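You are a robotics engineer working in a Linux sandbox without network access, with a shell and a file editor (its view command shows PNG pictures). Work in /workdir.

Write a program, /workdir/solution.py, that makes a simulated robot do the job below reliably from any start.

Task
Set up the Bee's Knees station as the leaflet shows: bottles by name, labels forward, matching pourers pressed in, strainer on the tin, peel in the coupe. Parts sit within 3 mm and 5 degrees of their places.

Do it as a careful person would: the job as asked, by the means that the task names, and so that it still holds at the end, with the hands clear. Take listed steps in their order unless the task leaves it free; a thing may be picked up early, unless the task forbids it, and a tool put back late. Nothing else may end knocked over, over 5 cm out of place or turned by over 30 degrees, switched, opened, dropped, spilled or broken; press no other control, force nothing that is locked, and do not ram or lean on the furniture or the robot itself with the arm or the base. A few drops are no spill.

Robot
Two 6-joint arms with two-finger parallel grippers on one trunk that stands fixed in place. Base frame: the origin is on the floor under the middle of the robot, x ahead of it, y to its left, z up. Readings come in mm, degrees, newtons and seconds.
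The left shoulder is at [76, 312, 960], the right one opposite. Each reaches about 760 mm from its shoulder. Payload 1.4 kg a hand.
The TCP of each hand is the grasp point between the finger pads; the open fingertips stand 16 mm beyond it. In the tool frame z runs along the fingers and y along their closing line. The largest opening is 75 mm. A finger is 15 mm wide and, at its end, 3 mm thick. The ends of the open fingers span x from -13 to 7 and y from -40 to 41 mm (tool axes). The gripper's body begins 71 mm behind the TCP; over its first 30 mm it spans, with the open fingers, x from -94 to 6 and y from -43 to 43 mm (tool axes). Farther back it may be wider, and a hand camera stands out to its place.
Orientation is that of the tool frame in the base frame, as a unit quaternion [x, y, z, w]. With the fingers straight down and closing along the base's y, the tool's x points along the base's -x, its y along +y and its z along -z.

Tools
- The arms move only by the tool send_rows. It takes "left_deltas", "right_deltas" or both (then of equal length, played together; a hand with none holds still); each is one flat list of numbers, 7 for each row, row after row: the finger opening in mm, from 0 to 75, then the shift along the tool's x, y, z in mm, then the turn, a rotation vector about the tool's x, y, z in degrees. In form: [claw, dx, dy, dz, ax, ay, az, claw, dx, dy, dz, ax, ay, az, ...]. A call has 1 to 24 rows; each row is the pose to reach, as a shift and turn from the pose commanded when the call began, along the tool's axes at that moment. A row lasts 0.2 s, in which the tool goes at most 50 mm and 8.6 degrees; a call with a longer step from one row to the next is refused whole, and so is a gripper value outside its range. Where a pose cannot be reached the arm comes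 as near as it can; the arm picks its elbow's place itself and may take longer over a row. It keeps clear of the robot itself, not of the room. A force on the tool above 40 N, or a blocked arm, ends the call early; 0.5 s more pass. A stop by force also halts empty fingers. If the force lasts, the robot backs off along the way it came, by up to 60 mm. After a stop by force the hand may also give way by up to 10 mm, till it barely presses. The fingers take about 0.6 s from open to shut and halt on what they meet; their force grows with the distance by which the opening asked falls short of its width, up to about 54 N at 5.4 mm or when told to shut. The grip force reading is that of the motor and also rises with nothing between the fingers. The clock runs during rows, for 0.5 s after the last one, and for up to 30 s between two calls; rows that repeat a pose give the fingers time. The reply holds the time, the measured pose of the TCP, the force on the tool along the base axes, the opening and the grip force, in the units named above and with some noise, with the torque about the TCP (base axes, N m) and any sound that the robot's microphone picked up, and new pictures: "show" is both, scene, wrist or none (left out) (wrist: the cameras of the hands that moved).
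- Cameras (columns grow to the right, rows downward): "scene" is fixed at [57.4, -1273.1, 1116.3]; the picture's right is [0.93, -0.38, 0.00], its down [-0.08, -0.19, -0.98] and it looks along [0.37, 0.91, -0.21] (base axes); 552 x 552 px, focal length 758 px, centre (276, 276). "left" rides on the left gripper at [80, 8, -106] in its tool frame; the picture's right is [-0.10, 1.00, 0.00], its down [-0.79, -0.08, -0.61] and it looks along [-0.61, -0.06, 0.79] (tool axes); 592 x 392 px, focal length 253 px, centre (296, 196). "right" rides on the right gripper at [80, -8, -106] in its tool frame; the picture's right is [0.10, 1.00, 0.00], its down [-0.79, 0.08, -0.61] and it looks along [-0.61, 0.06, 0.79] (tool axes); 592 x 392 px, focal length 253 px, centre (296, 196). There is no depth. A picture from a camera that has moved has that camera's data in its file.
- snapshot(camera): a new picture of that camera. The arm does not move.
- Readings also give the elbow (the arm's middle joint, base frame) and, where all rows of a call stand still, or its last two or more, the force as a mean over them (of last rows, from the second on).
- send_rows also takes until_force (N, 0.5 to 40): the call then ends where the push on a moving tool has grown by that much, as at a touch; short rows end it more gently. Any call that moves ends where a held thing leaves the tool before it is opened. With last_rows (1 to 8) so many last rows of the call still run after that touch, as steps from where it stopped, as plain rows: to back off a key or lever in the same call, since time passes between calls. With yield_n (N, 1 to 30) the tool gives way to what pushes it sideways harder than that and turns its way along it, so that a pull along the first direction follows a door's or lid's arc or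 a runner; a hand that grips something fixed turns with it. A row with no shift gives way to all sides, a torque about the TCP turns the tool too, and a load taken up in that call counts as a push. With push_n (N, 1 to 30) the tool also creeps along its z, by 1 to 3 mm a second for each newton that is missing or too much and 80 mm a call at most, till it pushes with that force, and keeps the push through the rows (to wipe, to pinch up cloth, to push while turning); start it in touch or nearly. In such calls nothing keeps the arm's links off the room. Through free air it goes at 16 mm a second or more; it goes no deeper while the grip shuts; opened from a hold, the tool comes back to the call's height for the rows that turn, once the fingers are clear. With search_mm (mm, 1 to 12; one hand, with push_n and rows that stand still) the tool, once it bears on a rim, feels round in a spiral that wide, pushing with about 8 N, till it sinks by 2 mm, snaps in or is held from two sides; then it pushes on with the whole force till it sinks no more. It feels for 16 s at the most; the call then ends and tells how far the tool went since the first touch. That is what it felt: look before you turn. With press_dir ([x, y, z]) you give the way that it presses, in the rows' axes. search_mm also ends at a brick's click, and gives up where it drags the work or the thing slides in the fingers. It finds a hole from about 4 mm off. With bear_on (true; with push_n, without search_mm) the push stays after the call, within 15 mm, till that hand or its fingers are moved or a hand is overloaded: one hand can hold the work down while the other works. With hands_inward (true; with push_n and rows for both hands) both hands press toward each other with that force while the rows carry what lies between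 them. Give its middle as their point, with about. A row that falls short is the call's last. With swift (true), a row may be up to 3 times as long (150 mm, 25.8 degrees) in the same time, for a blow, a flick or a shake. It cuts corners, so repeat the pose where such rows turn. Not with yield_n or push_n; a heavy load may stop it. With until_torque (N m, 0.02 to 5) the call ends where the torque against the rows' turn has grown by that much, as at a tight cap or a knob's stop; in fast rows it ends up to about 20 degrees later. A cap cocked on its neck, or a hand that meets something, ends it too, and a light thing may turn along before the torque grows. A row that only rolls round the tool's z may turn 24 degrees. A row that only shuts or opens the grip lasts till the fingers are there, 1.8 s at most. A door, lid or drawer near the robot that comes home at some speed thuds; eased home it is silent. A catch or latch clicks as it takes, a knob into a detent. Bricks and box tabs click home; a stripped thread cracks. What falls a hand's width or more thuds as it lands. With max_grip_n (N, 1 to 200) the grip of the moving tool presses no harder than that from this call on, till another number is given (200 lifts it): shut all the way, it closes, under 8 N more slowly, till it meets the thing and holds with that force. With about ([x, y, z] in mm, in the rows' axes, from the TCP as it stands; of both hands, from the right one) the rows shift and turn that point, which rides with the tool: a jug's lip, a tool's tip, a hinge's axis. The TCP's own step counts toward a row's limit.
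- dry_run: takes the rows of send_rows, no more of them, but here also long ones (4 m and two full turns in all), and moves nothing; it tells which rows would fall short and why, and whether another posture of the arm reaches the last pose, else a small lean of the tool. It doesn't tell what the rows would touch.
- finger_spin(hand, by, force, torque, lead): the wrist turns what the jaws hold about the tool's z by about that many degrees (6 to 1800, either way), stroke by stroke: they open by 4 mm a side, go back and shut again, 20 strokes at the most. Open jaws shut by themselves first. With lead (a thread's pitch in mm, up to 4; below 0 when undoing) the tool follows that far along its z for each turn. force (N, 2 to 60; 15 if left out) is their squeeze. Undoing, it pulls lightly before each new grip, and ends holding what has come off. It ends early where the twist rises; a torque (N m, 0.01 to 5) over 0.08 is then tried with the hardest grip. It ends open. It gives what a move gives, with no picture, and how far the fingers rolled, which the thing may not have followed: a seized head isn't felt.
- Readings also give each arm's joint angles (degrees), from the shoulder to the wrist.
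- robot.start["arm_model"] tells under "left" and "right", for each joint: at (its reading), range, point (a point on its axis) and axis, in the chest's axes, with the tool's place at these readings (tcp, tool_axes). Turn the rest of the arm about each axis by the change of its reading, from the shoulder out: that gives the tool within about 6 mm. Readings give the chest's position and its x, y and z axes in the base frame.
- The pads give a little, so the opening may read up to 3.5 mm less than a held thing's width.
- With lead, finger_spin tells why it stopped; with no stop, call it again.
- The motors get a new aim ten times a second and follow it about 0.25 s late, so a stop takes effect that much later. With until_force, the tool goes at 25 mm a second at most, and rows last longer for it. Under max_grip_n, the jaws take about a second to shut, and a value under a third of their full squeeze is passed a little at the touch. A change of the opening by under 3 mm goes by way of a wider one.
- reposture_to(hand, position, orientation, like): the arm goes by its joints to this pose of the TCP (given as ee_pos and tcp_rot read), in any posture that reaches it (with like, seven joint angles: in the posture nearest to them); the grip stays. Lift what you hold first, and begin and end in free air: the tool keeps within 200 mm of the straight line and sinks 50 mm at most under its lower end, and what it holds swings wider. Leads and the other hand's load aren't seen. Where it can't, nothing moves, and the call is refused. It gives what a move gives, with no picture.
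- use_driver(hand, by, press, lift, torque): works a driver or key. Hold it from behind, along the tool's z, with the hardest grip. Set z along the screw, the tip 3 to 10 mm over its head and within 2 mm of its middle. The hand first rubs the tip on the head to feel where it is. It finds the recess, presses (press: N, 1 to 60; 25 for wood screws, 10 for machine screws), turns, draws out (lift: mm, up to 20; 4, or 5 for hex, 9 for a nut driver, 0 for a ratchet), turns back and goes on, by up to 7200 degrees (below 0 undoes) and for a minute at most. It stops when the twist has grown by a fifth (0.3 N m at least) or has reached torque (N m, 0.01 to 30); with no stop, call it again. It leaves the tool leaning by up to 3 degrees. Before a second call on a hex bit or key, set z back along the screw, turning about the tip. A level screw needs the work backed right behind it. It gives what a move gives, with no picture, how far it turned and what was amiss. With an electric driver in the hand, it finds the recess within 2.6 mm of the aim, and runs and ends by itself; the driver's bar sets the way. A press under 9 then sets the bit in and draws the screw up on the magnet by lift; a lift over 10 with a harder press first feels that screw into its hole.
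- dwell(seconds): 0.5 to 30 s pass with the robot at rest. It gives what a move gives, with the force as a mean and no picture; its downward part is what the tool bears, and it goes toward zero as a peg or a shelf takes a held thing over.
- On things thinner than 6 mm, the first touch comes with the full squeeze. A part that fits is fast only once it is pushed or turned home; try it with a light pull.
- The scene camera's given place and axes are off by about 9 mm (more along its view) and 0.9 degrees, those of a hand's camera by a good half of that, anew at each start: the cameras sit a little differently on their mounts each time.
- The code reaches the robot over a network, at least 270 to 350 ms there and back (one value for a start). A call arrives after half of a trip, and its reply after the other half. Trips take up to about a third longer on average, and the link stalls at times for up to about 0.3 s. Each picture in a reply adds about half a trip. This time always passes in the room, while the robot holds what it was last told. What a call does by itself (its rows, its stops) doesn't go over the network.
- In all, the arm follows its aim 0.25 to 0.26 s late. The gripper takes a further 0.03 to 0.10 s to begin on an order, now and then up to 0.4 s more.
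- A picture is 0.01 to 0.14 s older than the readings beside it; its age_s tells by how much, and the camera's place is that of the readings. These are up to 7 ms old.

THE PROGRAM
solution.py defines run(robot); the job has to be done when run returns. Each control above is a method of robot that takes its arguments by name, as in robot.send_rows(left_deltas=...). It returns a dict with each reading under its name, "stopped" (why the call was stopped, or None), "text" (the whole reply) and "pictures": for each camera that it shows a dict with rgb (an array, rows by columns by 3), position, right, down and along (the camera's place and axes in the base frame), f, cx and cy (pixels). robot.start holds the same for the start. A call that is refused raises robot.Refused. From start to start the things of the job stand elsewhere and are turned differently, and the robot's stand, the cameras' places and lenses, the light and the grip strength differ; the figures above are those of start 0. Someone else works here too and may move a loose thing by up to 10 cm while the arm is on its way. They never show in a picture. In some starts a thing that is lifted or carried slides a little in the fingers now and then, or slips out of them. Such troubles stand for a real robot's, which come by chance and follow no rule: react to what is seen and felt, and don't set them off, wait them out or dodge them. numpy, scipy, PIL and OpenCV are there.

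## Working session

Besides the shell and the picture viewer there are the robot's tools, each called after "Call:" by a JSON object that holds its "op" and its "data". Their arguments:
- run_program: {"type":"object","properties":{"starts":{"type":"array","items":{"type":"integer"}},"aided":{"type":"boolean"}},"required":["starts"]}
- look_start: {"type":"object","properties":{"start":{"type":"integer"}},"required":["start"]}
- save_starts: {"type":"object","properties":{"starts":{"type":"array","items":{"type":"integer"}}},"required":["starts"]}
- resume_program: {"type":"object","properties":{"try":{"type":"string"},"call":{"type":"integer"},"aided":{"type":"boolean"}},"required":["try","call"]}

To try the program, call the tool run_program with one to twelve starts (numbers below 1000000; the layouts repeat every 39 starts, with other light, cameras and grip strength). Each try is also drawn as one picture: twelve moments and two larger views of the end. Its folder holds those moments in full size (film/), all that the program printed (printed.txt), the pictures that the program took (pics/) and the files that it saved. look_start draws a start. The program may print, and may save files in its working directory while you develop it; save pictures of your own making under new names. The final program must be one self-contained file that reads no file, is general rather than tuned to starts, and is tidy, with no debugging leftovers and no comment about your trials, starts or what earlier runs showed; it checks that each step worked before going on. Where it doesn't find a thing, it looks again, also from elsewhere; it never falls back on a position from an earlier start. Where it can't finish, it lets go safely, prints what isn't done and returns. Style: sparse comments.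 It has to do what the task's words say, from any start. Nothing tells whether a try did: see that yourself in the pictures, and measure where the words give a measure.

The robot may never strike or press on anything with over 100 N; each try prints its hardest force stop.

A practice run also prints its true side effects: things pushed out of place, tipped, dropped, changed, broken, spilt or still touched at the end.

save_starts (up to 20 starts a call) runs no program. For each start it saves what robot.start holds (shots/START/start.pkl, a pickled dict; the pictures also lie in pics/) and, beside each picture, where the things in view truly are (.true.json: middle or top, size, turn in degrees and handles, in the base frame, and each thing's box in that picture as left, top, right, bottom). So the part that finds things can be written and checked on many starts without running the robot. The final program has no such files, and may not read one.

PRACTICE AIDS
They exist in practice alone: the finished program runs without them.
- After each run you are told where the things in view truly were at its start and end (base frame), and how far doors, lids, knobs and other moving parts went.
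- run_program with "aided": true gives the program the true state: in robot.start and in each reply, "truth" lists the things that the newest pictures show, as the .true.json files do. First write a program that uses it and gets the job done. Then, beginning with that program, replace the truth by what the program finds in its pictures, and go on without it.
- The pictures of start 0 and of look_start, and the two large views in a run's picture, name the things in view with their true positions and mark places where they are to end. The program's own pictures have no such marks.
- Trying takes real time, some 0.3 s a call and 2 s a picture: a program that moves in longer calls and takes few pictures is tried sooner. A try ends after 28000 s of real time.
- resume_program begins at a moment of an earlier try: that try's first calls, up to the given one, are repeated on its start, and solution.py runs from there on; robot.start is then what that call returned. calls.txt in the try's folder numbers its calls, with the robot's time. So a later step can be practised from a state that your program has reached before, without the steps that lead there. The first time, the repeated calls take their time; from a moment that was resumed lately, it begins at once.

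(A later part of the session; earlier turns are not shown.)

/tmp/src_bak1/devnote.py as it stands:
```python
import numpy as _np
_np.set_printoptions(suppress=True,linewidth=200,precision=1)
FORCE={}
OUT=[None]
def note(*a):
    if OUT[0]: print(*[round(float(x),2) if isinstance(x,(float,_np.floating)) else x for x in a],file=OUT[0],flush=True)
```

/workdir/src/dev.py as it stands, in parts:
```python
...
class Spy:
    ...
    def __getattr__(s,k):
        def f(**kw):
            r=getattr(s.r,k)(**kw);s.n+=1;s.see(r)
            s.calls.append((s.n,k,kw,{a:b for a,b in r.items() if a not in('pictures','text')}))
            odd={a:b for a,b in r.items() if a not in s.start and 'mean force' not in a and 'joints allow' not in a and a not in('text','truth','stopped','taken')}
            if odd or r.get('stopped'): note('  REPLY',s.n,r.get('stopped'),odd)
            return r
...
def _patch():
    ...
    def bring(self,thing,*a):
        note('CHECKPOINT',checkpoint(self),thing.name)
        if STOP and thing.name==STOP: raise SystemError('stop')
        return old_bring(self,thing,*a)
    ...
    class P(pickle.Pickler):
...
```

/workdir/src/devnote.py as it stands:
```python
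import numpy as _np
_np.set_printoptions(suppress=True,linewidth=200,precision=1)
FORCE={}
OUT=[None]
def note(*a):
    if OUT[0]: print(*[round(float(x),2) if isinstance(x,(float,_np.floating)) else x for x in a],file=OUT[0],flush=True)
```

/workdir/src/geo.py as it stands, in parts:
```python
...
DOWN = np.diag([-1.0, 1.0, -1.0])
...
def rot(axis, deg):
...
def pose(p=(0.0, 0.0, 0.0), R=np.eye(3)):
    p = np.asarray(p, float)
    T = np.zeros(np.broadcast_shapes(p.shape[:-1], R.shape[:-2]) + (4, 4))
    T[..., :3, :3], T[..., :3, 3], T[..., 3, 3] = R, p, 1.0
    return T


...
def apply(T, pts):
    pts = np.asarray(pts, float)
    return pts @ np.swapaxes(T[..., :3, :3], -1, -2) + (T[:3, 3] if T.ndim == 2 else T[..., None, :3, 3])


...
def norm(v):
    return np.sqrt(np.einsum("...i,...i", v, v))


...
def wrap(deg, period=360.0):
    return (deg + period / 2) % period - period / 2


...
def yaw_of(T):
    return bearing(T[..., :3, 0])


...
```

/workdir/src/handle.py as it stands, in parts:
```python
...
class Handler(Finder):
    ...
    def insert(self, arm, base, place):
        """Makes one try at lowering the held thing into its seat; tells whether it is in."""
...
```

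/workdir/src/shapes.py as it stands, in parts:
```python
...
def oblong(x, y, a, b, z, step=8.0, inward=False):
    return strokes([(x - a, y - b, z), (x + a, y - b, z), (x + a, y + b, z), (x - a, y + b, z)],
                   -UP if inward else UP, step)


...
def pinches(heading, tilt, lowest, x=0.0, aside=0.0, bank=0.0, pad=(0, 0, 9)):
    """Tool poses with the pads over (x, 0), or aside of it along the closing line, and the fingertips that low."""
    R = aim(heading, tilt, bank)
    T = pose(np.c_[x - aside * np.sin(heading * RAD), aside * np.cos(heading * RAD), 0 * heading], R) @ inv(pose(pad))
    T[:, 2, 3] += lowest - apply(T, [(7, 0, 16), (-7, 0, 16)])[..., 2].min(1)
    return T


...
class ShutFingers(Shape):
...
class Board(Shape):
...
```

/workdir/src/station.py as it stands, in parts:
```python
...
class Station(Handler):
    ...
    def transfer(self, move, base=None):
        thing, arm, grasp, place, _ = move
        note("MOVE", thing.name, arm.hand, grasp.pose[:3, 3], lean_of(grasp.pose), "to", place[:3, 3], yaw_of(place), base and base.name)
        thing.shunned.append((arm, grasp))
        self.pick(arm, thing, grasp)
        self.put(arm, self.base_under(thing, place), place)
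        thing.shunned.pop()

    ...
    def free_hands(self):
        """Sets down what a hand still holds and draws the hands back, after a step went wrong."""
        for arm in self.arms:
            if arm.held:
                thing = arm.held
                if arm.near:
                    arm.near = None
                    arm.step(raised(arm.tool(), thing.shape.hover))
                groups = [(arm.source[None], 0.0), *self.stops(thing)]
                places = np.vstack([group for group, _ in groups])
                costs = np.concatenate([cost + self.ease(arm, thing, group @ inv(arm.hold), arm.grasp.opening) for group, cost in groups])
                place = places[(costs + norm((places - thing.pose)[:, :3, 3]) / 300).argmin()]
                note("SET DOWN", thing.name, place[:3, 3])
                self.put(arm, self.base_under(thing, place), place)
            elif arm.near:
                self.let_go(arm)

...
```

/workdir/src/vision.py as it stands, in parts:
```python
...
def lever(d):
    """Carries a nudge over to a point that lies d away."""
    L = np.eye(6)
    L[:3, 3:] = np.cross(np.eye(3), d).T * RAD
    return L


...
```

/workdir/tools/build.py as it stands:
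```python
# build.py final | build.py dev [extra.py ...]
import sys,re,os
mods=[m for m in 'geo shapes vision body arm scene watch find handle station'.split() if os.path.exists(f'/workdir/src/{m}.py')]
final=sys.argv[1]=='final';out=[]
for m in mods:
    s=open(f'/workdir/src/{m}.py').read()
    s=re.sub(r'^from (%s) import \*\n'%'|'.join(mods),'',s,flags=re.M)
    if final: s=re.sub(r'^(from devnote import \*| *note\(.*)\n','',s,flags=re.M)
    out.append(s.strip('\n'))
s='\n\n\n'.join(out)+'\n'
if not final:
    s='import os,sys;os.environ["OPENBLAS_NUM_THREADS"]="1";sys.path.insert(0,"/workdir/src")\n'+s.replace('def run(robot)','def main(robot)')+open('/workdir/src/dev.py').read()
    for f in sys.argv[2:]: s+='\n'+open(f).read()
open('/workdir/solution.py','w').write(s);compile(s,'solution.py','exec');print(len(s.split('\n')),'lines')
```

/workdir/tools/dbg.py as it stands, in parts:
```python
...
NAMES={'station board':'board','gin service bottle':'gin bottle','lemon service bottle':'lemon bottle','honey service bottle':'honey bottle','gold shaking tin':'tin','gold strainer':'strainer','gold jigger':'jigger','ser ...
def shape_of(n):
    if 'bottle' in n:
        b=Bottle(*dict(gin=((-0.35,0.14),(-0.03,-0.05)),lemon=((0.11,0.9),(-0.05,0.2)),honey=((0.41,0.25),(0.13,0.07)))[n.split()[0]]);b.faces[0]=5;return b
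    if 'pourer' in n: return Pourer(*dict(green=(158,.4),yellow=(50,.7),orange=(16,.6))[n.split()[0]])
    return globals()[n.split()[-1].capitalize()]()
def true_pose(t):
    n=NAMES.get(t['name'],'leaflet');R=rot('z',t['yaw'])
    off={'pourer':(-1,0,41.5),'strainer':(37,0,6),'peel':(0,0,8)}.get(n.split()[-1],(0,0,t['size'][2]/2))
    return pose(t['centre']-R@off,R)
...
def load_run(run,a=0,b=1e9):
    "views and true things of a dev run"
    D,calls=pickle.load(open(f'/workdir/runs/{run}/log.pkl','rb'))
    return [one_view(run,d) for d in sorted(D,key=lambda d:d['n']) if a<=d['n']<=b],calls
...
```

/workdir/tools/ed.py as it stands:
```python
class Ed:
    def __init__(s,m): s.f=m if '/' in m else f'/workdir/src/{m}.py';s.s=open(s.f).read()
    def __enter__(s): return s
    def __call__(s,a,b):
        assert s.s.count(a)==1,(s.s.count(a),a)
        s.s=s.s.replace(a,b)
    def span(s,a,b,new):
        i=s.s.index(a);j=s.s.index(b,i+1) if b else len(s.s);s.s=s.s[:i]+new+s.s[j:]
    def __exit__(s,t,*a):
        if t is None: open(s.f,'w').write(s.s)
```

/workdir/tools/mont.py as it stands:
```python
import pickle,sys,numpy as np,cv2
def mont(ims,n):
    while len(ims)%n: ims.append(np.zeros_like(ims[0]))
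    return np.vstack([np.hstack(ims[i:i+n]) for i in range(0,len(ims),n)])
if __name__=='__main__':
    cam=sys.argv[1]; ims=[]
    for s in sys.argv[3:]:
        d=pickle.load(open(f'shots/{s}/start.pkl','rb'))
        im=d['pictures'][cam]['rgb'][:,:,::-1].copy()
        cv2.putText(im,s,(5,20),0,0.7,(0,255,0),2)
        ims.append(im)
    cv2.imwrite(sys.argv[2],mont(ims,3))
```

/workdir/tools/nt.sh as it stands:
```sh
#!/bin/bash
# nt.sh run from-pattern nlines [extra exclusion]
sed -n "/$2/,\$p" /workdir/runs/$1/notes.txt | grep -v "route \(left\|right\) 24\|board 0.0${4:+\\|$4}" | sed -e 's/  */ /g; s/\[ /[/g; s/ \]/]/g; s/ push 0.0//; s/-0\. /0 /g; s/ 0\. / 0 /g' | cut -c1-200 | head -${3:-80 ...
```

View /workdir/v/a.png

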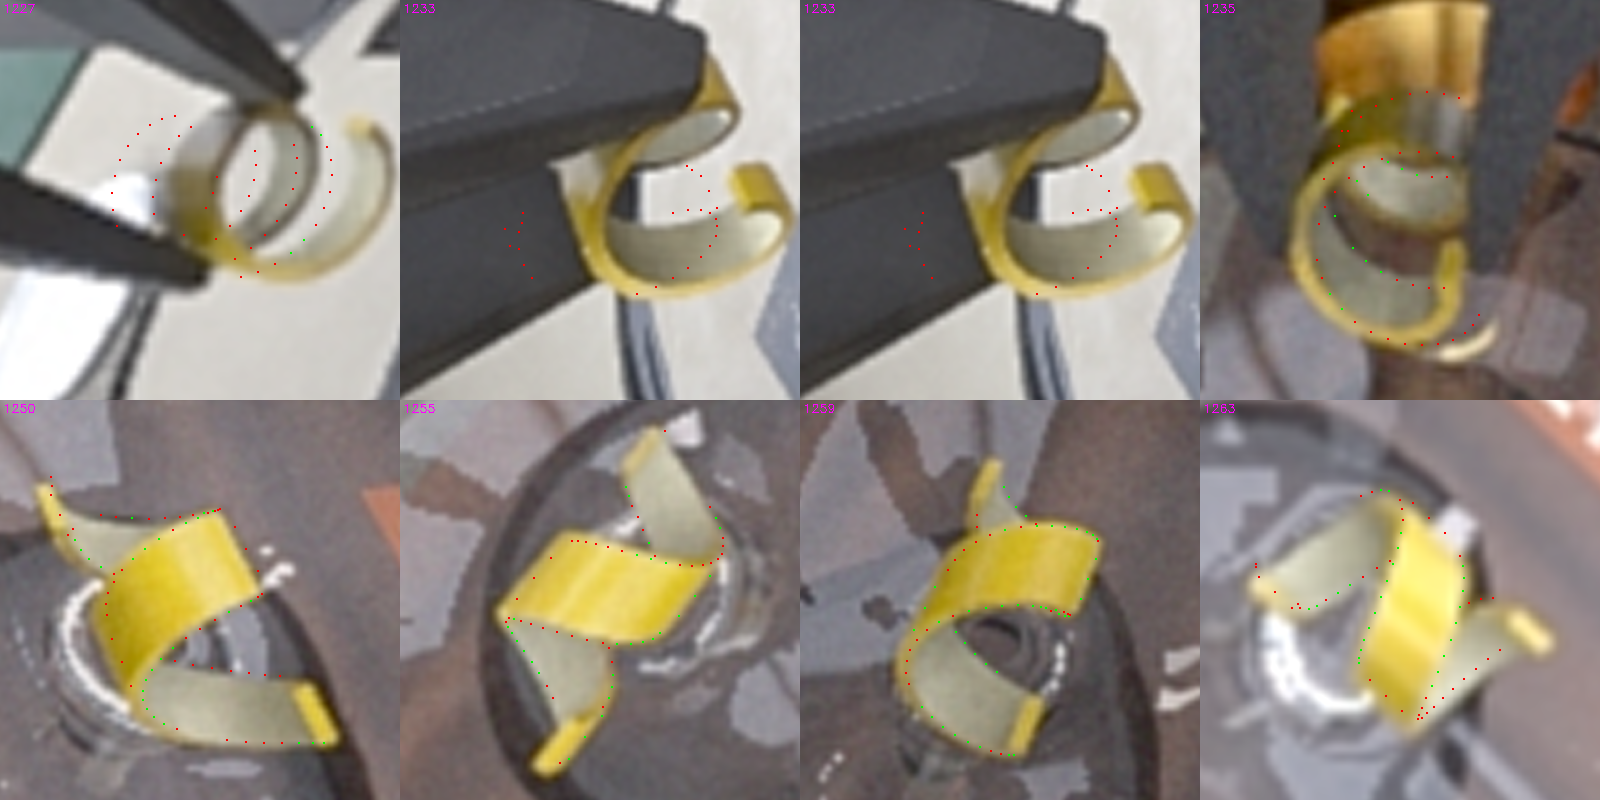

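```bash
cd /workdir; python - <<'E'
import sys;sys.path.insert(0,'/workdir/tools')
from ed import Ed
with Ed('vision') as e:
    e("""        L = lever(T[:3, 3] - view.pose[:3, 3])
        self.cov = L @ view.cov @ L.T
""","""        L, depth = lever(T[:3, 3] - view.pose[:3, 3]), np.r_[P.mean(0) - view.pose[:3, 3], 0, 0, 0] * shape.size_error
        self.cov = L @ view.cov @ L.T + np.outer(depth, depth)
""")
with Ed('shapes') as e:
    e("    outline = None\n","    outline, size_error = None, 0.006\n")
    e("    outline = oblong(0, 0, 150, 100, TOP, 12)\n","    outline, size_error = oblong(0, 0, 150, 100, TOP, 12), 0.0\n")
    e("class ShutFingers(Shape):\n","class ShutFingers(Shape):\n    size_error = 0.0\n")
    e("    steep, slack = 0.9, 2.5\n","    steep, slack, size_error = 0.9, 2.5, 0.04\n")
    e("    PLUG = 18.0\n","    size_error = 0.012\n    PLUG = 18.0\n")
    e("(pinches(heading, tilt, 3.5), 24,","(pinches(heading, tilt, 3.0), 24,")
    e("WIND = (7.2,","WIND = (7.35,")
with Ed('station') as e:
    e("def transfer(self, move, base=None)","def transfer(self, move)")
    e(", yaw_of(place), base and base.name)",", yaw_of(place))")
E
python tools/build.py dev
```

```text
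2169 lines
```

Call:
{"op": "run_program", "data": {"starts": [5,10,15,19,21,22,26,30,31,14], "aided": true}}

```text
start 5: the program ran to its end; ended at 2510 s after 1357 calls; force stops 0; side effects: none; picture: runs/029_start5/film.png
truly, at the start (base frame, mm): station board middle [497.0, -100.0, 752.0], turned -95.0 degrees; gin service bottle middle [678.0, 170.0, 825.0], turned -97.0 degrees; lemon service bottle middle [654.0, 285.0, 825.0], turned 99.0 degrees; honey service bottle middle [530.0, 129.0, 825.0], turned 78.0 degrees; gold shaking tin middle [674.0, -475.0, 800.0], turned -54.0 degrees; gold strainer middle [459.0, -409.0, 746.0], turned 180.0 degrees; gold jigger middle [419.0, 188.0, 786.0], turned 102.0 degrees; service coupe middle [468.0, 311.0, 799.0], turned 49.0 degrees; lemon peel curl middle [403.0, -511.0, 752.0], turned -71.0 degrees; green pourer middle [500.0, -309.0, 788.0], turned -90.0 degrees; yellow pourer middle [387.0, -292.0, 782.0], turned -180.0 degrees; orange pourer middle [706.0, -363.0, 782.0], turned 70.0 degrees; pourer holder middle [500.0, -310.0, 752.0], turned -90.0 degrees; peel dish middle [405.0, -510.0, 744.0], turned -91.0 degrees; station leaflet middle [734.0, -100.0, 873.0], turned -90.0 degrees
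truly, at the end (base frame, mm): station board middle [497.0, -100.0, 752.0], turned -95.0 degrees; gin service bottle middle [560.0, -9.0, 834.0], turned -94.0 degrees; lemon service bottle middle [553.0, -105.0, 834.0], turned -96.0 degrees; honey service bottle middle [544.0, -199.0, 834.0], turned -96.0 degrees; gold shaking tin middle [455.0, 0.0, 809.0], turned -15.0 degrees; gold strainer middle [458.0, 36.0, 865.0], turned 85.0 degrees; gold jigger middle [448.0, -96.0, 795.0], turned 127.0 degrees; service coupe middle [438.0, -189.0, 808.0], turned 54.0 degrees; lemon peel curl middle [437.0, -189.0, 829.0], turned 85.0 degrees; green pourer middle [560.0, -8.0, 943.0], turned -93.0 degrees; yellow pourer middle [553.0, -104.0, 943.0], turned -91.0 degrees; orange pourer middle [544.0, -198.0, 943.0], turned -95.0 degrees; peel dish middle [406.0, -510.0, 744.0], turned -91.0 degrees; sugar lump middle [430.0, 543.0, 752.0], turned -75.0 degrees; sugar lump middle [430.0, 577.0, 752.0], turned -105.0 degrees; sugar dish middle [430.0, 560.0, 744.0], turned -90.0 degrees
The station is set up.
real 1500 cpu 117 calls 1357 pics 230

start 10: the program ran to its end; ended at 1641 s after 901 calls; force stops 1, the hardest at 40 N; side effects: none; picture: runs/029_start10/film.png
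truly, at the start (base frame, mm): station board middle [385.0, -43.0, 752.0], turned -92.0 degrees; gin service bottle middle [519.0, 215.0, 825.0], turned -83.0 degrees; lemon service bottle middle [500.0, 383.0, 825.0], turned 98.0 degrees; honey service bottle middle [431.0, 195.0, 825.0], turned -67.0 degrees; gold shaking tin middle [514.0, -346.0, 800.0], turned 11.0 degrees; gold strainer middle [362.0, -361.0, 746.0], turned -177.0 degrees; gold jigger middle [469.0, 304.0, 786.0], turned 167.0 degrees; service coupe middle [334.0, 338.0, 799.0], turned -106.0 degrees; lemon peel curl middle [323.0, -465.0, 752.0], turned -54.0 degrees; green pourer middle [400.0, -259.0, 788.0], turned -90.0 degrees; yellow pourer middle [288.0, -250.0, 782.0], turned 153.0 degrees; orange pourer middle [539.0, -246.0, 770.0], turned -49.0 degrees; peel dish middle [324.0, -464.0, 744.0], turned -74.0 degrees; pourer holder middle [400.0, -260.0, 752.0], turned -90.0 degrees; cobbler cap middle [330.0, -780.0, 752.0], turned -90.0 degrees; station leaflet middle [634.0, -50.0, 873.0], turned -90.0 degrees
truly, at the end (base frame, mm): station board middle [385.0, -43.0, 752.0], turned -92.0 degrees; gin service bottle middle [445.0, 49.0, 834.0], turned -93.0 degrees; lemon service bottle middle [441.0, -45.0, 834.0], turned -91.0 degrees; honey service bottle middle [437.0, -140.0, 834.0], turned -92.0 degrees; gold shaking tin middle [299.0, 183.0, 800.0], turned 66.0 degrees; gold strainer middle [362.0, -361.0, 746.0], turned -177.0 degrees; gold jigger middle [469.0, 304.0, 786.0], turned 167.0 degrees; service coupe middle [334.0, 338.0, 799.0], turned -106.0 degrees; lemon peel curl middle [323.0, -465.0, 752.0], turned -54.0 degrees; green pourer middle [445.0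, 50.0, 943.0], turned -94.0 degrees; yellow pourer middle [441.0, -45.0, 943.0], turned -91.0 degrees; orange pourer middle [437.0, -139.0, 943.0], turned -92.0 degrees; sugar lump middle [330.0, 593.0, 752.0], turned -75.0 degrees; peel dish middle [324.0, -464.0, 744.0], turned -74.0 degrees; sugar lump middle [330.0, 627.0, 752.0], turned -105.0 degrees; sugar dish middle [330.0, 610.0, 744.0], turned -90.0 degrees
Stopped: no grasp takes the orange pourer to its place.
Not in place: orange pourer, tin, strainer, jigger, coupe, peel.
real 1008 cpu 82 calls 901 pics 152

start 15: the program ran to its end; ended at 1399 s after 728 calls; force stops 0; side effects: none; picture: runs/029_start15/film.png
truly, at the start (base frame, mm): station board middle [490.0, 2.0, 752.0], turned -102.0 degrees; gin service bottle middle [627.0, 290.0, 825.0], turned -108.0 degrees; lemon service bottle middle [519.0, 390.0, 825.0], turned 178.0 degrees; honey service bottle middle [545.0, 266.0, 825.0], turned 73.0 degrees; gold shaking tin middle [704.0, -324.0, 800.0], turned 175.0 degrees; gold strainer middle [477.0, -315.0, 746.0], turned -180.0 degrees; gold jigger middle [430.0, 242.0, 786.0], turned 55.0 degrees; service coupe middle [392.0, 372.0, 799.0], turned -67.0 degrees; lemon peel curl middle [449.0, -423.0, 752.0], turned -41.0 degrees; green pourer middle [519.0, -223.0, 788.0], turned -89.0 degrees; yellow pourer middle [449.0, -224.0, 788.0], turned -89.0 degrees; orange pourer middle [645.0, -324.0, 756.0], turned 20.0 degrees; peel dish middle [450.0, -421.0, 744.0], turned -61.0 degrees; cobbler cap middle [430.0, -730.0, 752.0], turned -90.0 degrees; pourer holder middle [519.0, -224.0, 752.0], turned -89.0 degrees; station leaflet middle [734.0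, 0.0, 873.0], turned -90.0 degrees
truly, at the end (base frame, mm): station board middle [490.0, 2.0, 752.0], turned -102.0 degrees; gin service bottle middle [565.0, 83.0, 834.0], turned -101.0 degrees; lemon service bottle middle [543.0, -10.0, 834.0], turned -103.0 degrees; honey service bottle middle [524.0, -103.0, 834.0], turned -104.0 degrees; gold shaking tin middle [704.0, -324.0, 800.0], turned 175.0 degrees; gold strainer middle [477.0, -315.0, 746.0], turned -180.0 degrees; gold jigger middle [430.0, 242.0, 786.0], turned 55.0 degrees; service coupe middle [392.0, 372.0, 799.0], turned -67.0 degrees; lemon peel curl middle [449.0, -423.0, 752.0], turned -41.0 degrees; green pourer middle [565.0, 84.0, 943.0], turned -100.0 degrees; yellow pourer middle [544.0, -9.0, 943.0], turned -99.0 degrees; orange pourer middle [645.0, -324.0, 756.0], turned 20.0 degrees; sugar lump middle [430.0, 643.0, 752.0], turned -75.0 degrees; peel dish middle [450.0, -421.0, 744.0], turned -61.0 degrees; sugar lump middle [430.0, 677.0, 752.0], turned -105.0 degrees; sugar dish middle [430.0, 660.0, 744.0], turned -90.0 degrees
Stopped: no grasp takes the orange pourer to its place.
Not in place: orange pourer, tin, strainer, jigger, coupe, peel.
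real 872 cpu 69 calls 728 pics 133

start 19: the program ran to its end; ended at 1288 s after 697 calls; force stops 0; side effects: none; picture: runs/029_start19/film.png
truly, at the start (base frame, mm): station board middle [458.0, 17.0, 752.0], turned -91.0 degrees; gin service bottle middle [591.0, 279.0, 825.0], turned -9.0 degrees; lemon service bottle middle [582.0, 377.0, 825.0], turned -44.0 degrees; honey service bottle middle [466.0, 267.0, 825.0], turned -90.0 degrees; gold shaking tin middle [646.0, -331.0, 800.0], turned 131.0 degrees; gold strainer middle [395.0, -311.0, 746.0], turned 0.0 degrees; gold jigger middle [368.0, 223.0, 786.0], turned 35.0 degrees; service coupe middle [391.0, 384.0, 799.0], turned -107.0 degrees; green pourer middle [450.0, -209.0, 788.0], turned -90.0 degrees; yellow pourer middle [334.0, -196.0, 782.0], turned 13.0 degrees; orange pourer middle [583.0, -232.0, 754.0], turned 54.0 degrees; pourer holder middle [450.0, -210.0, 752.0], turned -90.0 degrees; station leaflet middle [684.0, 0.0, 873.0], turned -90.0 degrees; peel dish middle [382.0, -449.0, 744.0], turned -107.0 degrees
truly, at the end (base frame, mm): station board middle [458.0, 17.0, 752.0], turned -91.0 degrees; gin service bottle middle [515.0, 111.0, 834.0], turned -92.0 degrees; lemon service bottle middle [515.0, 15.0, 834.0], turned -91.0 degrees; honey service bottle middle [512.0, -79.0, 834.0], turned -91.0 degrees; gold shaking tin middle [646.0, -331.0, 800.0], turned 131.0 degrees; gold strainer middle [395.0, -311.0, 746.0], turned 0.0 degrees; gold jigger middle [368.0, 223.0, 786.0], turned 35.0 degrees; service coupe middle [391.0, 384.0, 799.0], turned -107.0 degrees; lemon peel curl middle [380.0, -449.0, 752.0], turned -87.0 degrees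; green pourer middle [515.0, 112.0, 943.0], turned -93.0 degrees; yellow pourer middle [515.0, 16.0, 943.0], turned -92.0 degrees; orange pourer middle [583.0, -232.0, 754.0], turned 54.0 degrees; peel dish middle [382.0, -449.0, 744.0], turned -107.0 degrees; cobbler cap middle [380.0, -730.0, 752.0], turned -90.0 degrees
Stopped: no grasp takes the orange pourer to its place.
Not in place: orange pourer, tin, strainer, jigger, coupe, peel.
real 851 cpu 66 calls 697 pics 130

start 21: the program ran to its end; ended at 3116 s after 1693 calls; force stops 0; side effects: none; picture: runs/029_start21/film.png
truly, at the start (base frame, mm): station board middle [447.0, -49.0, 752.0], turned -88.0 degrees; gin service bottle middle [670.0, 179.0, 825.0], turned 42.0 degrees; lemon service bottle middle [565.0, 304.0, 825.0], turned 70.0 degrees; honey service bottle middle [483.0, 155.0, 825.0], turned 169.0 degrees; gold shaking tin middle [586.0, -403.0, 800.0], turned -112.0 degrees; gold strainer middle [411.0, -412.0, 746.0], turned 179.0 degrees; gold jigger middle [408.0, 180.0, 786.0], turned -82.0 degrees; service coupe middle [456.0, 288.0, 799.0], turned -13.0 degrees; lemon peel curl middle [472.0, -554.0, 752.0], turned -41.0 degrees; green pourer middle [450.0, -309.0, 788.0], turned -90.0 degrees; yellow pourer middle [321.0, -305.0, 782.0], turned -48.0 degrees; orange pourer middle [520.0, -309.0, 788.0], turned -90.0 degrees; sugar lump middle [380.0, 543.0, 752.0], turned -75.0 degrees; sugar dish middle [380.0, 560.0, 744.0], turned -90.0 degrees; sugar lump middle [380.0, 577.0, 752.0], turned -105.0 degrees; pourer holder middle [450.0, -310.0, 752.0], turned -90.0 degrees
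truly, at the end (base frame, mm): station board middle [447.0, -49.0, 752.0], turned -88.0 degrees; gin service bottle middle [500.0, 47.0, 834.0], turned -88.0 degrees; lemon service bottle middle [502.0, -46.0, 834.0], turned -87.0 degrees; honey service bottle middle [507.0, -143.0, 834.0], turned -88.0 degrees; gold shaking tin middle [393.0, 44.0, 809.0], turned -73.0 degrees; gold strainer middle [392.0, 81.0, 865.0], turned 92.0 degrees; gold jigger middle [504.0, 212.0, 762.0], turned 70.0 degrees; service coupe middle [456.0, 288.0, 799.0], turned -13.0 degrees; lemon peel curl middle [472.0, -554.0, 752.0], turned -41.0 degrees; green pourer middle [500.0, 48.0, 943.0], turned -85.0 degrees; yellow pourer middle [502.0, -45.0, 943.0], turned -88.0 degrees; orange pourer middle [507.0, -142.0, 943.0], turned -88.0 degrees; sugar lump middle [380.0, 543.0, 752.0], turned -75.0 degrees; sugar lump middle [380.0, 577.0, 752.0], turned -105.0 degrees; sugar dish middle [380.0, 560.0, 744.0], turned -90.0 degrees; fountain finial middle [460.0, 640.0, 756.0], turned -90.0 degrees
Stopped: no grasp takes the jigger to its place.
Not in place: jigger, coupe, peel.
real 1755 cpu 143 calls 1693 pics 349

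start 22: the program ran to its end; ended at 1334 s after 719 calls; force stops 0; side effects: none; picture: runs/029_start22/film.png
truly, at the start (base frame, mm): station board middle [402.0, -52.0, 752.0], turned -95.0 degrees; gin service bottle middle [531.0, 271.0, 825.0], turned 117.0 degrees; lemon service bottle middle [540.0, 361.0, 825.0], turned 74.0 degrees; honey service bottle middle [444.0, 182.0, 825.0], turned 18.0 degrees; gold shaking tin middle [581.0, -361.0, 800.0], turned -53.0 degrees; gold strainer middle [434.0, -356.0, 746.0], turned -173.0 degrees; gold jigger middle [289.0, 199.0, 786.0], turned 164.0 degrees; service coupe middle [386.0, 335.0, 799.0], turned -73.0 degrees; lemon peel curl middle [297.0, -375.0, 752.0], turned -73.0 degrees; green pourer middle [400.0, -259.0, 788.0], turned -90.0 degrees; yellow pourer middle [271.0, -251.0, 782.0], turned -141.0 degrees; orange pourer middle [544.0, -268.0, 755.0], turned 89.0 degrees; pourer holder middle [400.0, -260.0, 752.0], turned -90.0 degrees; sugar lump middle [330.0, 593.0, 752.0], turned -75.0 degrees; sugar dish middle [330.0, 610.0, 744.0], turned -90.0 degrees; sugar lump middle [330.0, 627.0, 752.0], turned -105.0 degrees
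truly, at the end (base frame, mm): station board middle [402.0, -52.0, 752.0], turned -95.0 degrees; gin service bottle middle [467.0, 37.0, 834.0], turned -97.0 degrees; lemon service bottle middle [457.0, -56.0, 834.0], turned -96.0 degrees; honey service bottle middle [447.0, -150.0, 834.0], turned -95.0 degrees; gold shaking tin middle [581.0, -361.0, 800.0], turned -53.0 degrees; gold strainer middle [434.0, -356.0, 746.0], turned -173.0 degrees; gold jigger middle [289.0, 199.0, 786.0], turned 164.0 degrees; service coupe middle [386.0, 335.0, 799.0], turned -73.0 degrees; lemon peel curl middle [297.0, -375.0, 752.0], turned -73.0 degrees; green pourer middle [467.0, 38.0, 943.0], turned -99.0 degrees; yellow pourer middle [457.0, -55.0, 943.0], turned -97.0 degrees; orange pourer middle [544.0, -268.0, 755.0], turned 89.0 degrees; sugar lump middle [330.0, 593.0, 752.0], turned -75.0 degrees; peel dish middle [299.0, -374.0, 744.0], turned -93.0 degrees; sugar lump middle [330.0, 627.0, 752.0], turned -105.0 degrees; sugar dish middle [330.0, 610.0, 744.0], turned -90.0 degrees
Stopped: no grasp takes the orange pourer to its place.
Not in place: orange pourer, tin, strainer, jigger, coupe, peel.
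real 858 cpu 70 calls 719 pics 131

start 26: the program ran to its end; ended at 1161 s after 612 calls; force stops 0; side effects: none; picture: runs/029_start26/film.png
truly, at the start (base frame, mm): station board middle [380.0, -47.0, 752.0], turned -86.0 degrees; gin service bottle middle [545.0, 206.0, 825.0], turned -97.0 degrees; lemon service bottle middle [453.0, 325.0, 825.0], turned 2.0 degrees; honey service bottle middle [388.0, 176.0, 825.0], turned -96.0 degrees; gold shaking tin middle [637.0, -445.0, 800.0], turned -13.0 degrees; gold strainer middle [377.0, -365.0, 746.0], turned -180.0 degrees; gold jigger middle [372.0, 252.0, 786.0], turned -82.0 degrees; service coupe middle [335.0, 392.0, 799.0], turned 110.0 degrees; lemon peel curl middle [391.0, -464.0, 752.0], turned -62.0 degrees; green pourer middle [400.0, -259.0, 788.0], turned -90.0 degrees; yellow pourer middle [283.0, -266.0, 782.0], turned 23.0 degrees; orange pourer middle [481.0, -373.0, 754.0], turned 2.0 degrees; pourer holder middle [400.0, -260.0, 752.0], turned -90.0 degrees; station leaflet middle [614.0, -49.0, 873.0], turned -90.0 degrees; peel dish middle [393.0, -463.0, 744.0], turned -82.0 degrees
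truly, at the end (base frame, mm): station board middle [380.0, -47.0, 752.0], turned -86.0 degrees; gin service bottle middle [430.0, 51.0, 834.0], turned -86.0 degrees; lemon service bottle middle [435.0, -44.0, 834.0], turned -86.0 degrees; honey service bottle middle [443.0, -137.0, 834.0], turned -87.0 degrees; gold shaking tin middle [637.0, -445.0, 800.0], turned -13.0 degrees; gold strainer middle [377.0, -365.0, 746.0], turned -180.0 degrees; gold jigger middle [372.0, 252.0, 786.0], turned -82.0 degrees; service coupe middle [335.0, 392.0, 799.0], turned 110.0 degrees; lemon peel curl middle [391.0, -464.0, 752.0], turned -62.0 degrees; green pourer middle [430.0, 52.0, 943.0], turned -87.0 degrees; yellow pourer middle [435.0, -43.0, 943.0], turned -84.0 degrees; orange pourer middle [481.0, -373.0, 754.0], turned 2.0 degrees; peel dish middle [393.0, -463.0, 744.0], turned -82.0 degrees
Stopped: no grasp takes the orange pourer to its place.
Not in place: orange pourer, tin, strainer, jigger, coupe, peel.
real 794 cpu 89 calls 612 pics 120

start 30: the program ran to its end; ended at 1303 s after 696 calls; force stops 0; side effects: none; picture: runs/029_start30/film.png
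truly, at the start (base frame, mm): station board middle [420.0, -54.0, 752.0], turned -90.0 degrees; gin service bottle middle [626.0, 221.0, 825.0], turned 120.0 degrees; lemon service bottle middle [512.0, 278.0, 825.0], turned 178.0 degrees; honey service bottle middle [413.0, 196.0, 825.0], turned -73.0 degrees; gold shaking tin middle [576.0, -437.0, 800.0], turned -63.0 degrees; gold strainer middle [392.0, -355.0, 746.0], turned -175.0 degrees; gold jigger middle [301.0, 157.0, 786.0], turned -12.0 degrees; service coupe middle [364.0, 359.0, 799.0], turned -61.0 degrees; lemon peel curl middle [405.0, -510.0, 752.0], turned -68.0 degrees; green pourer middle [398.0, -255.0, 788.0], turned -88.0 degrees; yellow pourer middle [259.0, -194.0, 782.0], turned -44.0 degrees; orange pourer middle [526.0, -252.0, 755.0], turned 169.0 degrees; peel dish middle [407.0, -509.0, 744.0], turned -88.0 degrees; pourer holder middle [398.0, -256.0, 752.0], turned -88.0 degrees; cobbler cap middle [330.0, -780.0, 752.0], turned -90.0 degrees; station leaflet middle [634.0, -50.0, 873.0], turned -90.0 degrees
truly, at the end (base frame, mm): station board middle [420.0, -54.0, 752.0], turned -90.0 degrees; gin service bottle middle [477.0, 42.0, 834.0], turned -90.0 degrees; lemon service bottle middle [477.0, -53.0, 834.0], turned -90.0 degrees; honey service bottle middle [475.0, -150.0, 834.0], turned -90.0 degrees; gold shaking tin middle [576.0, -437.0, 800.0], turned -63.0 degrees; gold strainer middle [392.0, -355.0, 746.0], turned -175.0 degrees; gold jigger middle [301.0, 157.0, 786.0], turned -12.0 degrees; service coupe middle [364.0, 359.0, 799.0], turned -61.0 degrees; lemon peel curl middle [405.0, -510.0, 752.0], turned -68.0 degrees; green pourer middle [477.0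, 43.0, 943.0], turned -90.0 degrees; yellow pourer middle [477.0, -52.0, 944.0], turned -88.0 degrees; peel dish middle [407.0, -509.0, 744.0], turned -88.0 degrees
Stopped: no grasp takes the orange pourer to its place.
Not in place: orange pourer, tin, strainer, jigger, coupe, peel.
real 832 cpu 68 calls 696 pics 127

start 31: the program ran to its end; ended at 1363 s after 693 calls; force stops 0; side effects: none; picture: runs/029_start31/film.png
truly, at the start (base frame, mm): station board middle [457.0, -8.0, 752.0], turned -91.0 degrees; gin service bottle middle [583.0, 282.0, 825.0], turned -102.0 degrees; lemon service bottle middle [590.0, 398.0, 825.0], turned -41.0 degrees; honey service bottle middle [487.0, 240.0, 825.0], turned -61.0 degrees; gold shaking tin middle [661.0, -289.0, 800.0], turned 7.0 degrees; gold strainer middle [443.0, -306.0, 746.0], turned 178.0 degrees; gold jigger middle [357.0, 231.0, 786.0], turned -111.0 degrees; service coupe middle [465.0, 396.0, 799.0], turned -46.0 degrees; lemon peel curl middle [499.0, -433.0, 752.0], turned -57.0 degrees; green pourer middle [434.0, -211.0, 788.0], turned -89.0 degrees; yellow pourer middle [364.0, -212.0, 788.0], turned -89.0 degrees; orange pourer middle [572.0, -191.0, 772.0], turned 163.0 degrees; sugar lump middle [380.0, 643.0, 752.0], turned -75.0 degrees; sugar dish middle [380.0, 660.0, 744.0], turned -90.0 degrees; sugar lump middle [380.0, 677.0, 752.0], turned -105.0 degrees; pourer holder middle [434.0, -212.0, 752.0], turned -89.0 degrees
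truly, at the end (base frame, mm): station board middle [457.0, -8.0, 752.0], turned -91.0 degrees; gin service bottle middle [514.0, 85.0, 834.0], turned -91.0 degrees; lemon service bottle middle [514.0, -9.0, 834.0], turned -91.0 degrees; honey service bottle middle [513.0, -103.0, 834.0], turned -90.0 degrees; gold shaking tin middle [661.0, -289.0, 800.0], turned 7.0 degrees; gold strainer middle [443.0, -306.0, 746.0], turned 178.0 degrees; gold jigger middle [357.0, 231.0, 786.0], turned -111.0 degrees; service coupe middle [404.0, 400.0, 799.0], turned -45.0 degrees; lemon peel curl middle [499.0, -433.0, 752.0], turned -57.0 degrees; green pourer middle [514.0, 86.0, 943.0], turned -92.0 degrees; yellow pourer middle [514.0, -8.0, 943.0], turned -91.0 degrees; orange pourer middle [572.0, -191.0, 772.0], turned 163.0 degrees; sugar lump middle [380.0, 643.0, 752.0], turned -75.0 degrees; sugar lump middle [380.0, 677.0, 752.0], turned -105.0 degrees; sugar dish middle [380.0, 660.0, 744.0], turned -90.0 degrees; cobbler cap middle [380.0, -730.0, 752.0], turned -90.0 degrees
Stopped: no grasp takes the orange pourer to its place.
Not in place: orange pourer, tin, strainer, jigger, coupe, peel.
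real 924 cpu 96 calls 693 pics 136

start 14: the program ran to its end; ended at 2895 s after 1657 calls; force stops 1, the hardest at 40 N; side effects: none; picture: runs/029_start14/film.png
truly, at the start (base frame, mm): station board middle [384.0, -70.0, 752.0], turned -90.0 degrees; gin service bottle middle [516.0, 215.0, 825.0], turned 81.0 degrees; lemon service bottle middle [661.0, 268.0, 825.0], turned 56.0 degrees; honey service bottle middle [429.0, 203.0, 825.0], turned -61.0 degrees; gold shaking tin middle [634.0, -379.0, 800.0], turned -75.0 degrees; gold strainer middle [382.0, -354.0, 746.0], turned 177.0 degrees; gold jigger middle [331.0, 150.0, 786.0], turned 162.0 degrees; service coupe middle [373.0, 341.0, 799.0], turned 173.0 degrees; lemon peel curl middle [391.0, -509.0, 752.0], turned -81.0 degrees; green pourer middle [400.0, -259.0, 788.0], turned -90.0 degrees; yellow pourer middle [283.0, -272.0, 782.0], turned -178.0 degrees; orange pourer middle [543.0, -297.0, 782.0], turned 36.0 degrees; peel dish middle [392.0, -508.0, 744.0], turned -101.0 degrees; pourer holder middle [400.0, -260.0, 752.0], turned -90.0 degrees; cobbler cap middle [330.0, -780.0, 752.0], turned -90.0 degrees; station leaflet middle [617.0, -49.0, 873.0], turned -91.0 degrees
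truly, at the end (base frame, mm): station board middle [384.0, -70.0, 752.0], turned -90.0 degrees; gin service bottle middle [440.0, 24.0, 834.0], turned -90.0 degrees; lemon service bottle middle [439.0, -70.0, 834.0], turned -90.0 degrees; honey service bottle middle [441.0, -166.0, 834.0], turned -90.0 degrees; gold shaking tin middle [334.0, 25.0, 809.0], turned -26.0 degrees; gold strainer middle [335.0, 63.0, 865.0], turned 90.0 degrees; gold jigger middle [334.0, -69.0, 795.0], turned 162.0 degrees; service coupe middle [335.0, -165.0, 808.0], turned 44.0 degrees; lemon peel curl middle [329.0, -315.0, 748.0], turned 70.0 degrees; green pourer middle [441.0, 25.0, 943.0], turned -93.0 degrees; yellow pourer middle [439.0, -69.0, 943.0], turned -87.0 degrees; orange pourer middle [441.0, -165.0, 943.0], turned -90.0 degrees; peel dish middle [392.0, -508.0, 744.0], turned -101.0 degrees
Stopped: the peel does not stay in its place.
Not in place: peel.
real 1837 cpu 126 calls 1657 pics 275
```

```bash
cd /workdir; cat > tools/ev.py <<'E'
# ev.py runprefix [-v]: one line of events per start
import sys,glob,re,pickle,numpy as np
sys.path.insert(0,'/workdir/tools')
from dbg import *
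def short(n): n=n.split();return n[0][:2]+(n[1][0].upper() if len(n)>1 and n[1] in('bottle','pourer') else '')
def final(run):
    try: D,calls=pickle.load(open(run+'/log.pkl','rb'))
    except Exception: return ''
    tr={}
    for c in calls:
        for t in c[3].get('truth') or []: tr[NAMES.get(t['name'])]=t
    if 'board' not in tr: return ''
    B=true_pose(tr['board']);y=tr['board']['yaw'];o=[]
    G={'strainer':(-95,-50,120,180),'peel':(95,-50,81,0)}
    for x,b,p,t in zip(Board.COLUMNS,('gin','lemon','honey'),('green','yellow','orange'),('tin','jigger','coupe')):
        G[b+' bottle']=x,56,10,0;G[p+' pourer']=x,56,162,0;G[t]=x,-50,10,0
    for n,g in G.items():
        s=shape_of(n);d=apply(true_pose(tr[n]),s.middle)-apply(B@pose(g[:3],rot('z',g[3])),s.middle);a=0 if s.round else wrap(tr[n]['yaw']-y-g[3],180 if n=='peel' else 360)
        if norm(d)>2.2 or abs(a)>2.5 or (n!='peel' and tr[n].get('tilt',0)>1): o.append('%s:%.1f/%d/%d'%(short(n),norm(d),a,tr[n].get('tilt',0)) if norm(d)<30 else short(n)+':-')
    return ' FINAL '+' '.join(o)
for run in sorted(glob.glob(f'/workdir/runs/{sys.argv[1]}*')):
    out=[]
    for l in open(run+'/notes.txt'):
        l=re.sub(r'^\d+','',l).strip();w=None
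        if l.startswith('CHECKPOINT'): w='|%s@%s'%(short(l.split(None,2)[2]),l.split()[1])
        elif l.startswith('MOVE'): w=('L' if ' left ' in l else 'R')+str(round(180-float(l.split('] ')[1].split()[0])))
        elif l.startswith(('TROUBLE','again','REFIND','DOUBT','CRASH','SET DOWN','barred')): w='<'+re.sub(r'the |\[.*','',l)[:60 if not l.startswith('CRASH') else 400]+'>' if not l.startswith('CRASH') else l
        elif l.startswith('FAR'): w='F'
        elif l.startswith('REPLY') and 'snap' not in l: w='<'+l[6:70]+'>'
        if w and (not out or w!=out[-1] or len(w)<5): out.append(w)
    print(run.split('start')[-1]+':',' '.join(out)[:int(sys.argv[2]) if len(sys.argv)>2 else 1100]+final(run))
E
python tools/ev.py 029
```

```text
10: |giB@106 L45 |leB@189 L45 R45 <barred left arm has no free way > |hoB@348 L45 |grP@434 R40 |yeP@515 R30 <548 stopped in row 1 (right hand): the force on the tool passed > <TROUBLE fingers missed yellow pourer> <549 None {'stops so far': '1, the hardest at 40 N'}> <550 None {'stops so far': '1, the hardest at 40 N'}> <551 None {'stops so far': '1, the hardest at 40 N'}> <552 None {'stops so far': '1, the hardest at 40 N'}> <553 None {'stops so far': '1, the hardest at 40 N'}> <555 None {'stops so far': '1, the hardest at 40 N'}> <556 None {'stops so far': '1, the hardest at 40 N'}> <557 None {'stops so far': '1, the hardest at 40 N'}> <559 None {'stops so far': '1, the hardest at 40 N'}> <560 None {'stops so far': '1, the hardest at 40 N'}> <561 None {'stops so far': '1, the hardest at 40 N'}> F R30 <563 None {'stops so far': '1, the hardest at 40 N'}> <564 None {'stops so far': '1, the hardest at 40 N'}> <565 None {'stops so far': '1, the hardest at 40 N'}> <567 None {'stops so far': '1, the hardest at 40 N'}> <568 None {'stops so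 far': '1, the hardest at 40 N'}> <569 None {'stops so FINAL st:- pe:- ti:- ji:- co:-
14: |giB@133 L45 F L45 |leB@265 L45 L45 |hoB@412 L45 |grP@497 R40 |yeP@578 R30 <610 stopped in row 1 (right hand): the force on the tool passed > <611 None {'stops so far': '1, the hardest at 40 N'}> <612 None {'stops so far': '1, the hardest at 40 N'}> <613 None {'stops so far': '1, the hardest at 40 N'}> <614 None {'stops so far': '1, the hardest at 40 N'}> <616 None {'stops so far': '1, the hardest at 40 N'}> <617 None {'stops so far': '1, the hardest at 40 N'}> <barred right arm stopped: it is off its way > <618 None {'stops so far': '1, the hardest at 40 N'}> <619 None {'stops so far': '1, the hardest at 40 N'}> <620 None {'stops so far': '1, the hardest at 40 N'}> <621 None {'stops so far': '1, the hardest at 40 N'}> <622 None {'stops so far': '1, the hardest at 40 N'}> <624 None {'stops so far': '1, the hardest at 40 N'}> <625 None {'stops so far': '1, the hardest at 40 N'}> <626 None {'stops so far': '1, the hardest at 40 N'}> <628 None {'stops so far': '1, the hardest at 40 N'}> <629 None {'stops so far': '1, the hardest at 40 N'}> <630 None {'stops so far': '1, the hardest at 4 FINAL pe:- grP:1.5/-3/0 yeP:1.1/3/0
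15: |giB@137 L45 |leB@223 L55 |hoB@318 L45 L55 |grP@462 R50 |yeP@539 R40 |orP@631 <TROUBLE no grasp takes orange pourer to its place> FINAL st:- pe:- ti:- yeP:1.2/3/0 ji:- orP:- co:-
19: |giB@106 L45 |leB@187 L45 |hoB@264 L45 |grP@346 L50 |yeP@440 R15 R40 |orP@587 <TROUBLE no grasp takes orange pourer to its place> FINAL st:- pe:- ti:- ji:- orP:- co:-
21: <barred right arm has no free way > |giB@111 L65 F L45 |leB@285 L45 L45 |hoB@438 L45 L55 |grP@571 R40 |yeP@649 R50 |orP@732 R40 |ti@815 R30 |st@893 R15 R30 |ji@1014 L15 <TROUBLE jigger slipped out of fingers> <1039 stopped in row 1 (left hand): the held thing left the tool;> <TROUBLE left arm stopped: stopped in row 1 (left hand): held> <REFIND jigger is not where it was> <TROUBLE jigger is not to be found> <REFIND jigger is not where it was> <TROUBLE jigger is not to be found> F <REFIND jigger is not where it was> <barred right arm has no free way > <TROUBLE jigger is not to be found> F <REFIND jigger is not where it was> <TROUBLE no grasp takes jigger to its place> F <TROUBLE no grasp takes jigger to its place> FINAL pe:- grP:1.1/3/0 ji:- co:-
22: |giB@105 L45 F F L45 <barred right arm has no free way > |leB@245 L45 F |hoB@328 L45 |grP@434 R40 |yeP@521 L40 |orP@609 <TROUBLE no grasp takes orange pourer to its place> FINAL st:- pe:- grP:1.3/-4/0 ti:- ji:- hoB:3.1/0/0 orP:- co:-
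26: |giB@103 L45 |leB@179 L45 F |hoB@263 R45 |grP@350 R40 |yeP@441 R20 |orP@516 <TROUBLE no grasp takes orange pourer to its place> FINAL st:- pe:- ti:- ji:- orP:- co:-
30: |giB@105 L45 L45 |leB@271 L65 |hoB@340 R45 |grP@422 R40 |yeP@497 R30 |orP@583 <TROUBLE no grasp takes orange pourer to its place> FINAL st:- pe:- ti:- ji:- orP:- co:-
31: |giB@106 L45 F |leB@210 <DOUBT coupe 2.03> F <REFIND coupe is not where it was> L45 |hoB@339 L55 |grP@423 R50 |yeP@503 L40 |orP@589 <TROUBLE no grasp takes orange pourer to its place> FINAL st:- pe:- ti:- ji:- orP:- co:-
5: |giB@112 L55 |leB@190 L45 R45 F |hoB@337 L45 R55 |grP@481 R50 |yeP@568 R40 |orP@655 <TROUBLE no grasp takes orange pourer to its place> R45 R50 R40 |ti@896 L16 <938 None {'right hand out of reach, approached as far as the arm> <barred right arm stopped: right hand out of reach, approache> <barred right arm has no free way > |st@982 R15 R30 |ji@1089 R45 |co@1165 L45 |pe@1247 R20 <DOUBT yellow pourer 2.0> FINAL pe:2.3/0/177 yeP:0.5/4/0
```

```bash
cd /workdir; sed -i "s/a not in('text','truth','stopped','taken')/a not in('text','truth','stopped','taken','stops so far')/" src/dev.py; sed -i "s/and 'snap' not in l:/and 'snap' not in l and \"None {'stops so\" not in l:/" tools/ev.py; sed -i 's/\\|board 0.0/\\|None {.stops so far\\|board 0.0/' tools/nt.sh; python tools/ev.py 029_start1[04]; tools/nt.sh 029_start10 "MOVE yellow" 14;  tools/nt.sh 029_start14 "MOVE yellow" 20 | tail -12
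```

```text
10: |giB@106 L45 |leB@189 L45 R45 <barred left arm has no free way > |hoB@348 L45 |grP@434 R40 |yeP@515 R30 <548 stopped in row 1 (right hand): the force on the tool passed > <TROUBLE fingers missed yellow pourer> F R30 <barred right arm stopped: it is off its way > |orP@633 <TROUBLE no grasp takes orange pourer to its place> R30 R80 F FINAL st:- pe:- ti:- ji:- co:-
14: |giB@133 L45 F L45 |leB@265 L45 L45 |hoB@412 L45 |grP@497 R40 |yeP@578 R30 <610 stopped in row 1 (right hand): the force on the tool passed > <barred right arm stopped: it is off its way > |orP@672 R50 R40 |ti@830 R45 |st@908 R15 <DOUBT peel 0.89> R15 |ji@1035 L15 <barred left arm has no free way > |co@1115 L30 |pe@1207 R20 F R20 F R30 F R20 F R30 F F R20 F R30 F F R20 F R30 F F FINAL pe:- grP:1.5/-3/0 yeP:1.1/3/0
MOVE yellow pourer right [3.9 -2.2 37.4] 150.0 to [444.8 -44.6 901.2] -91.0
535 look right board 39.2 0.56 1.19 [0.5 -0.3 0.2 0 -0.1 -0.]
 refit yellow pourer 91.4 0.64 0.63 [1.8 -1. 0.7 0 -0.3 -0.1] far 1.0
 step [283.9 -237.2 818.6] miss [1.1 -1.2 -1.4 0.1 0.1 -0.1] lag [-0.3 0.2 0 -0.3 0.1 0.2] [-0.5, 1.4, 1.3]
 step [286.5 -241.2 801.3] miss [1.4 -0.7 -0.3 0.1 0.1 -0.1] lag [-0.5 0.3 -0.1 -0.4 0.2 0.4] [0.4, 0.3, 0.5]
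539 look right board 37.1 0.47 1.9 [0.3 -0.9 0 -0.1 0 -0.1]
 refit yellow pourer 92.0 0.54 0.47 [-0.1 -0.3 -0.3 0 0 0.1] far 1.0
 step [288.7 -244.9 785.6] miss [-0.2 1.4 -1.1 -0.2 0.1 0.1] lag [-0.2 0.6 -0.2 -0.3 0.1 0.2] [0.2, 0.4, 1.4]
 step [289.9 -246.6 777.8] miss [-1. -1. -2.6 -0.3 0.4 0.1] lag [-0.3 1. -0.2 -0.5 0 0.3] [-0.5, 0.6, 2.5]
 step [289.9 -246.6 777.8] miss [-1.9 -1.1 -2.3 -0.2 0.5 0.] lag [-0.3 1.2 -0.1 -0.6 0 0.4] [-3.0, 0.4, 1.0]
 step [289.9 -246.6 777.8] miss [-2.2 -1.7 -1.6 -0.4 0.6 0.] lag [-0.3 1.5 0 -0.5 -0.1 0.4] [-0.1, 0.5, 4.4]
 step [289.9 -246.6 777.8] miss [-3.2 -2.1 -1.1 -0.4 0.4 -0.] lag [-0.3 1.4 0.2 -0.5 -0.2 0.4] [-3.9, -1.4, 6.5]
 step [289.9 -246.6 777.8] miss [-3.3 -1.9 -1. -0.3 0.3 -0.] lag [-0.3 1.4 0.5 -0.5 -0.2 0.4] [-2.9, 0.5, 6.4]
 step [289.9 -246.6 777.8] miss [-3.2 -2.3 -0.8 -0.4 0.7 0.2] lag [-0.4 1.3 0.7 -0.3 -0.2 0.6] [0.6, 1.9, 6.6]
 step [295.6 -267.5 777.9] miss [0.3 -0.3 -3.1 0.2 0 -0.1] lag [-0.6 0.6 0.3 -0.9 0.3 0.3] [-4.1, 1.1, 10.2]
 step [295.6 -267.5 777.9] miss [0.1 -0.3 -3.1 0.1 -0.1 -0.1] lag [-0.6 1.1 0.5 -1.6 0.4 0.3] [-5.2, 1.1, 11.7]
 step [295.6 -267.5 777.9] miss [-0.1 -0.1 -3. 0.2 0 -0.1] lag [-0.7 1.5 0.6 -2.1 0.5 0.3] [-8.0, 0.1, 16.0]
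 step [295.6 -267.5 777.9] miss [-0.3 -0.2 -2.7 0.2 0 -0.1] lag [-0.8 1.8 0.7 -2.6 0.6 0.3] [-8.4, 0.6, 20.8]
 step [295.6 -267.5 777.9] miss [-0.5 0 -2.6 0.1 0.2 -0.4] lag [-0.8 2.2 0.7 -2.9 0.6 0.1] [-7.7, 2.1, 20.6]
 step [295.6 -267.5 777.9] miss [-0.7 0.6 -2.3 0.3 0 -0.1] lag [-0.9 2.5 0.9 -3. 0.8 0.] [-8.1, 0.8, 26.4]
 step [295.6 -267.5 777.9] miss [-0.7 0.2 -2.3 0.2 0 -0.3] lag [-0.9 2.7 1. -3. 0.9 -0.2] [-8.7, 0.6, 25.5]
 REPLY 610 stopped in row 1 (right hand): the force on the tool passed its limit at 40 N (the readings are from after the stop); the commanded pose is now the measured one {'stops so far': '1, the har
 gripped 28.6 29
 step [295.6 -267.5 783.9] miss [-3.3 -3.4 2. -1. 0.9 -0.4] lag [-0.9 2.5 0.8 -1.9 0.5 -0.3] [0.9, 0.0, -1.9]
 step [295.6 -267.5 793.9] miss [-1.8 -2.4 0.2 -0.6 0.4 -0.3] lag [-0.9 2.5 0.8 -1.5 0.2 -0.3] [-2.0, -2.4, 0.1]
 step [295.6 -267.5 811.9] miss [-0.8 -2. 0.2 -0.4 -0.1 -0.3] lag [-1. 2.4 0.9 -1.4 0 -0.4] [-2.8, -2.5, 0.1]
```

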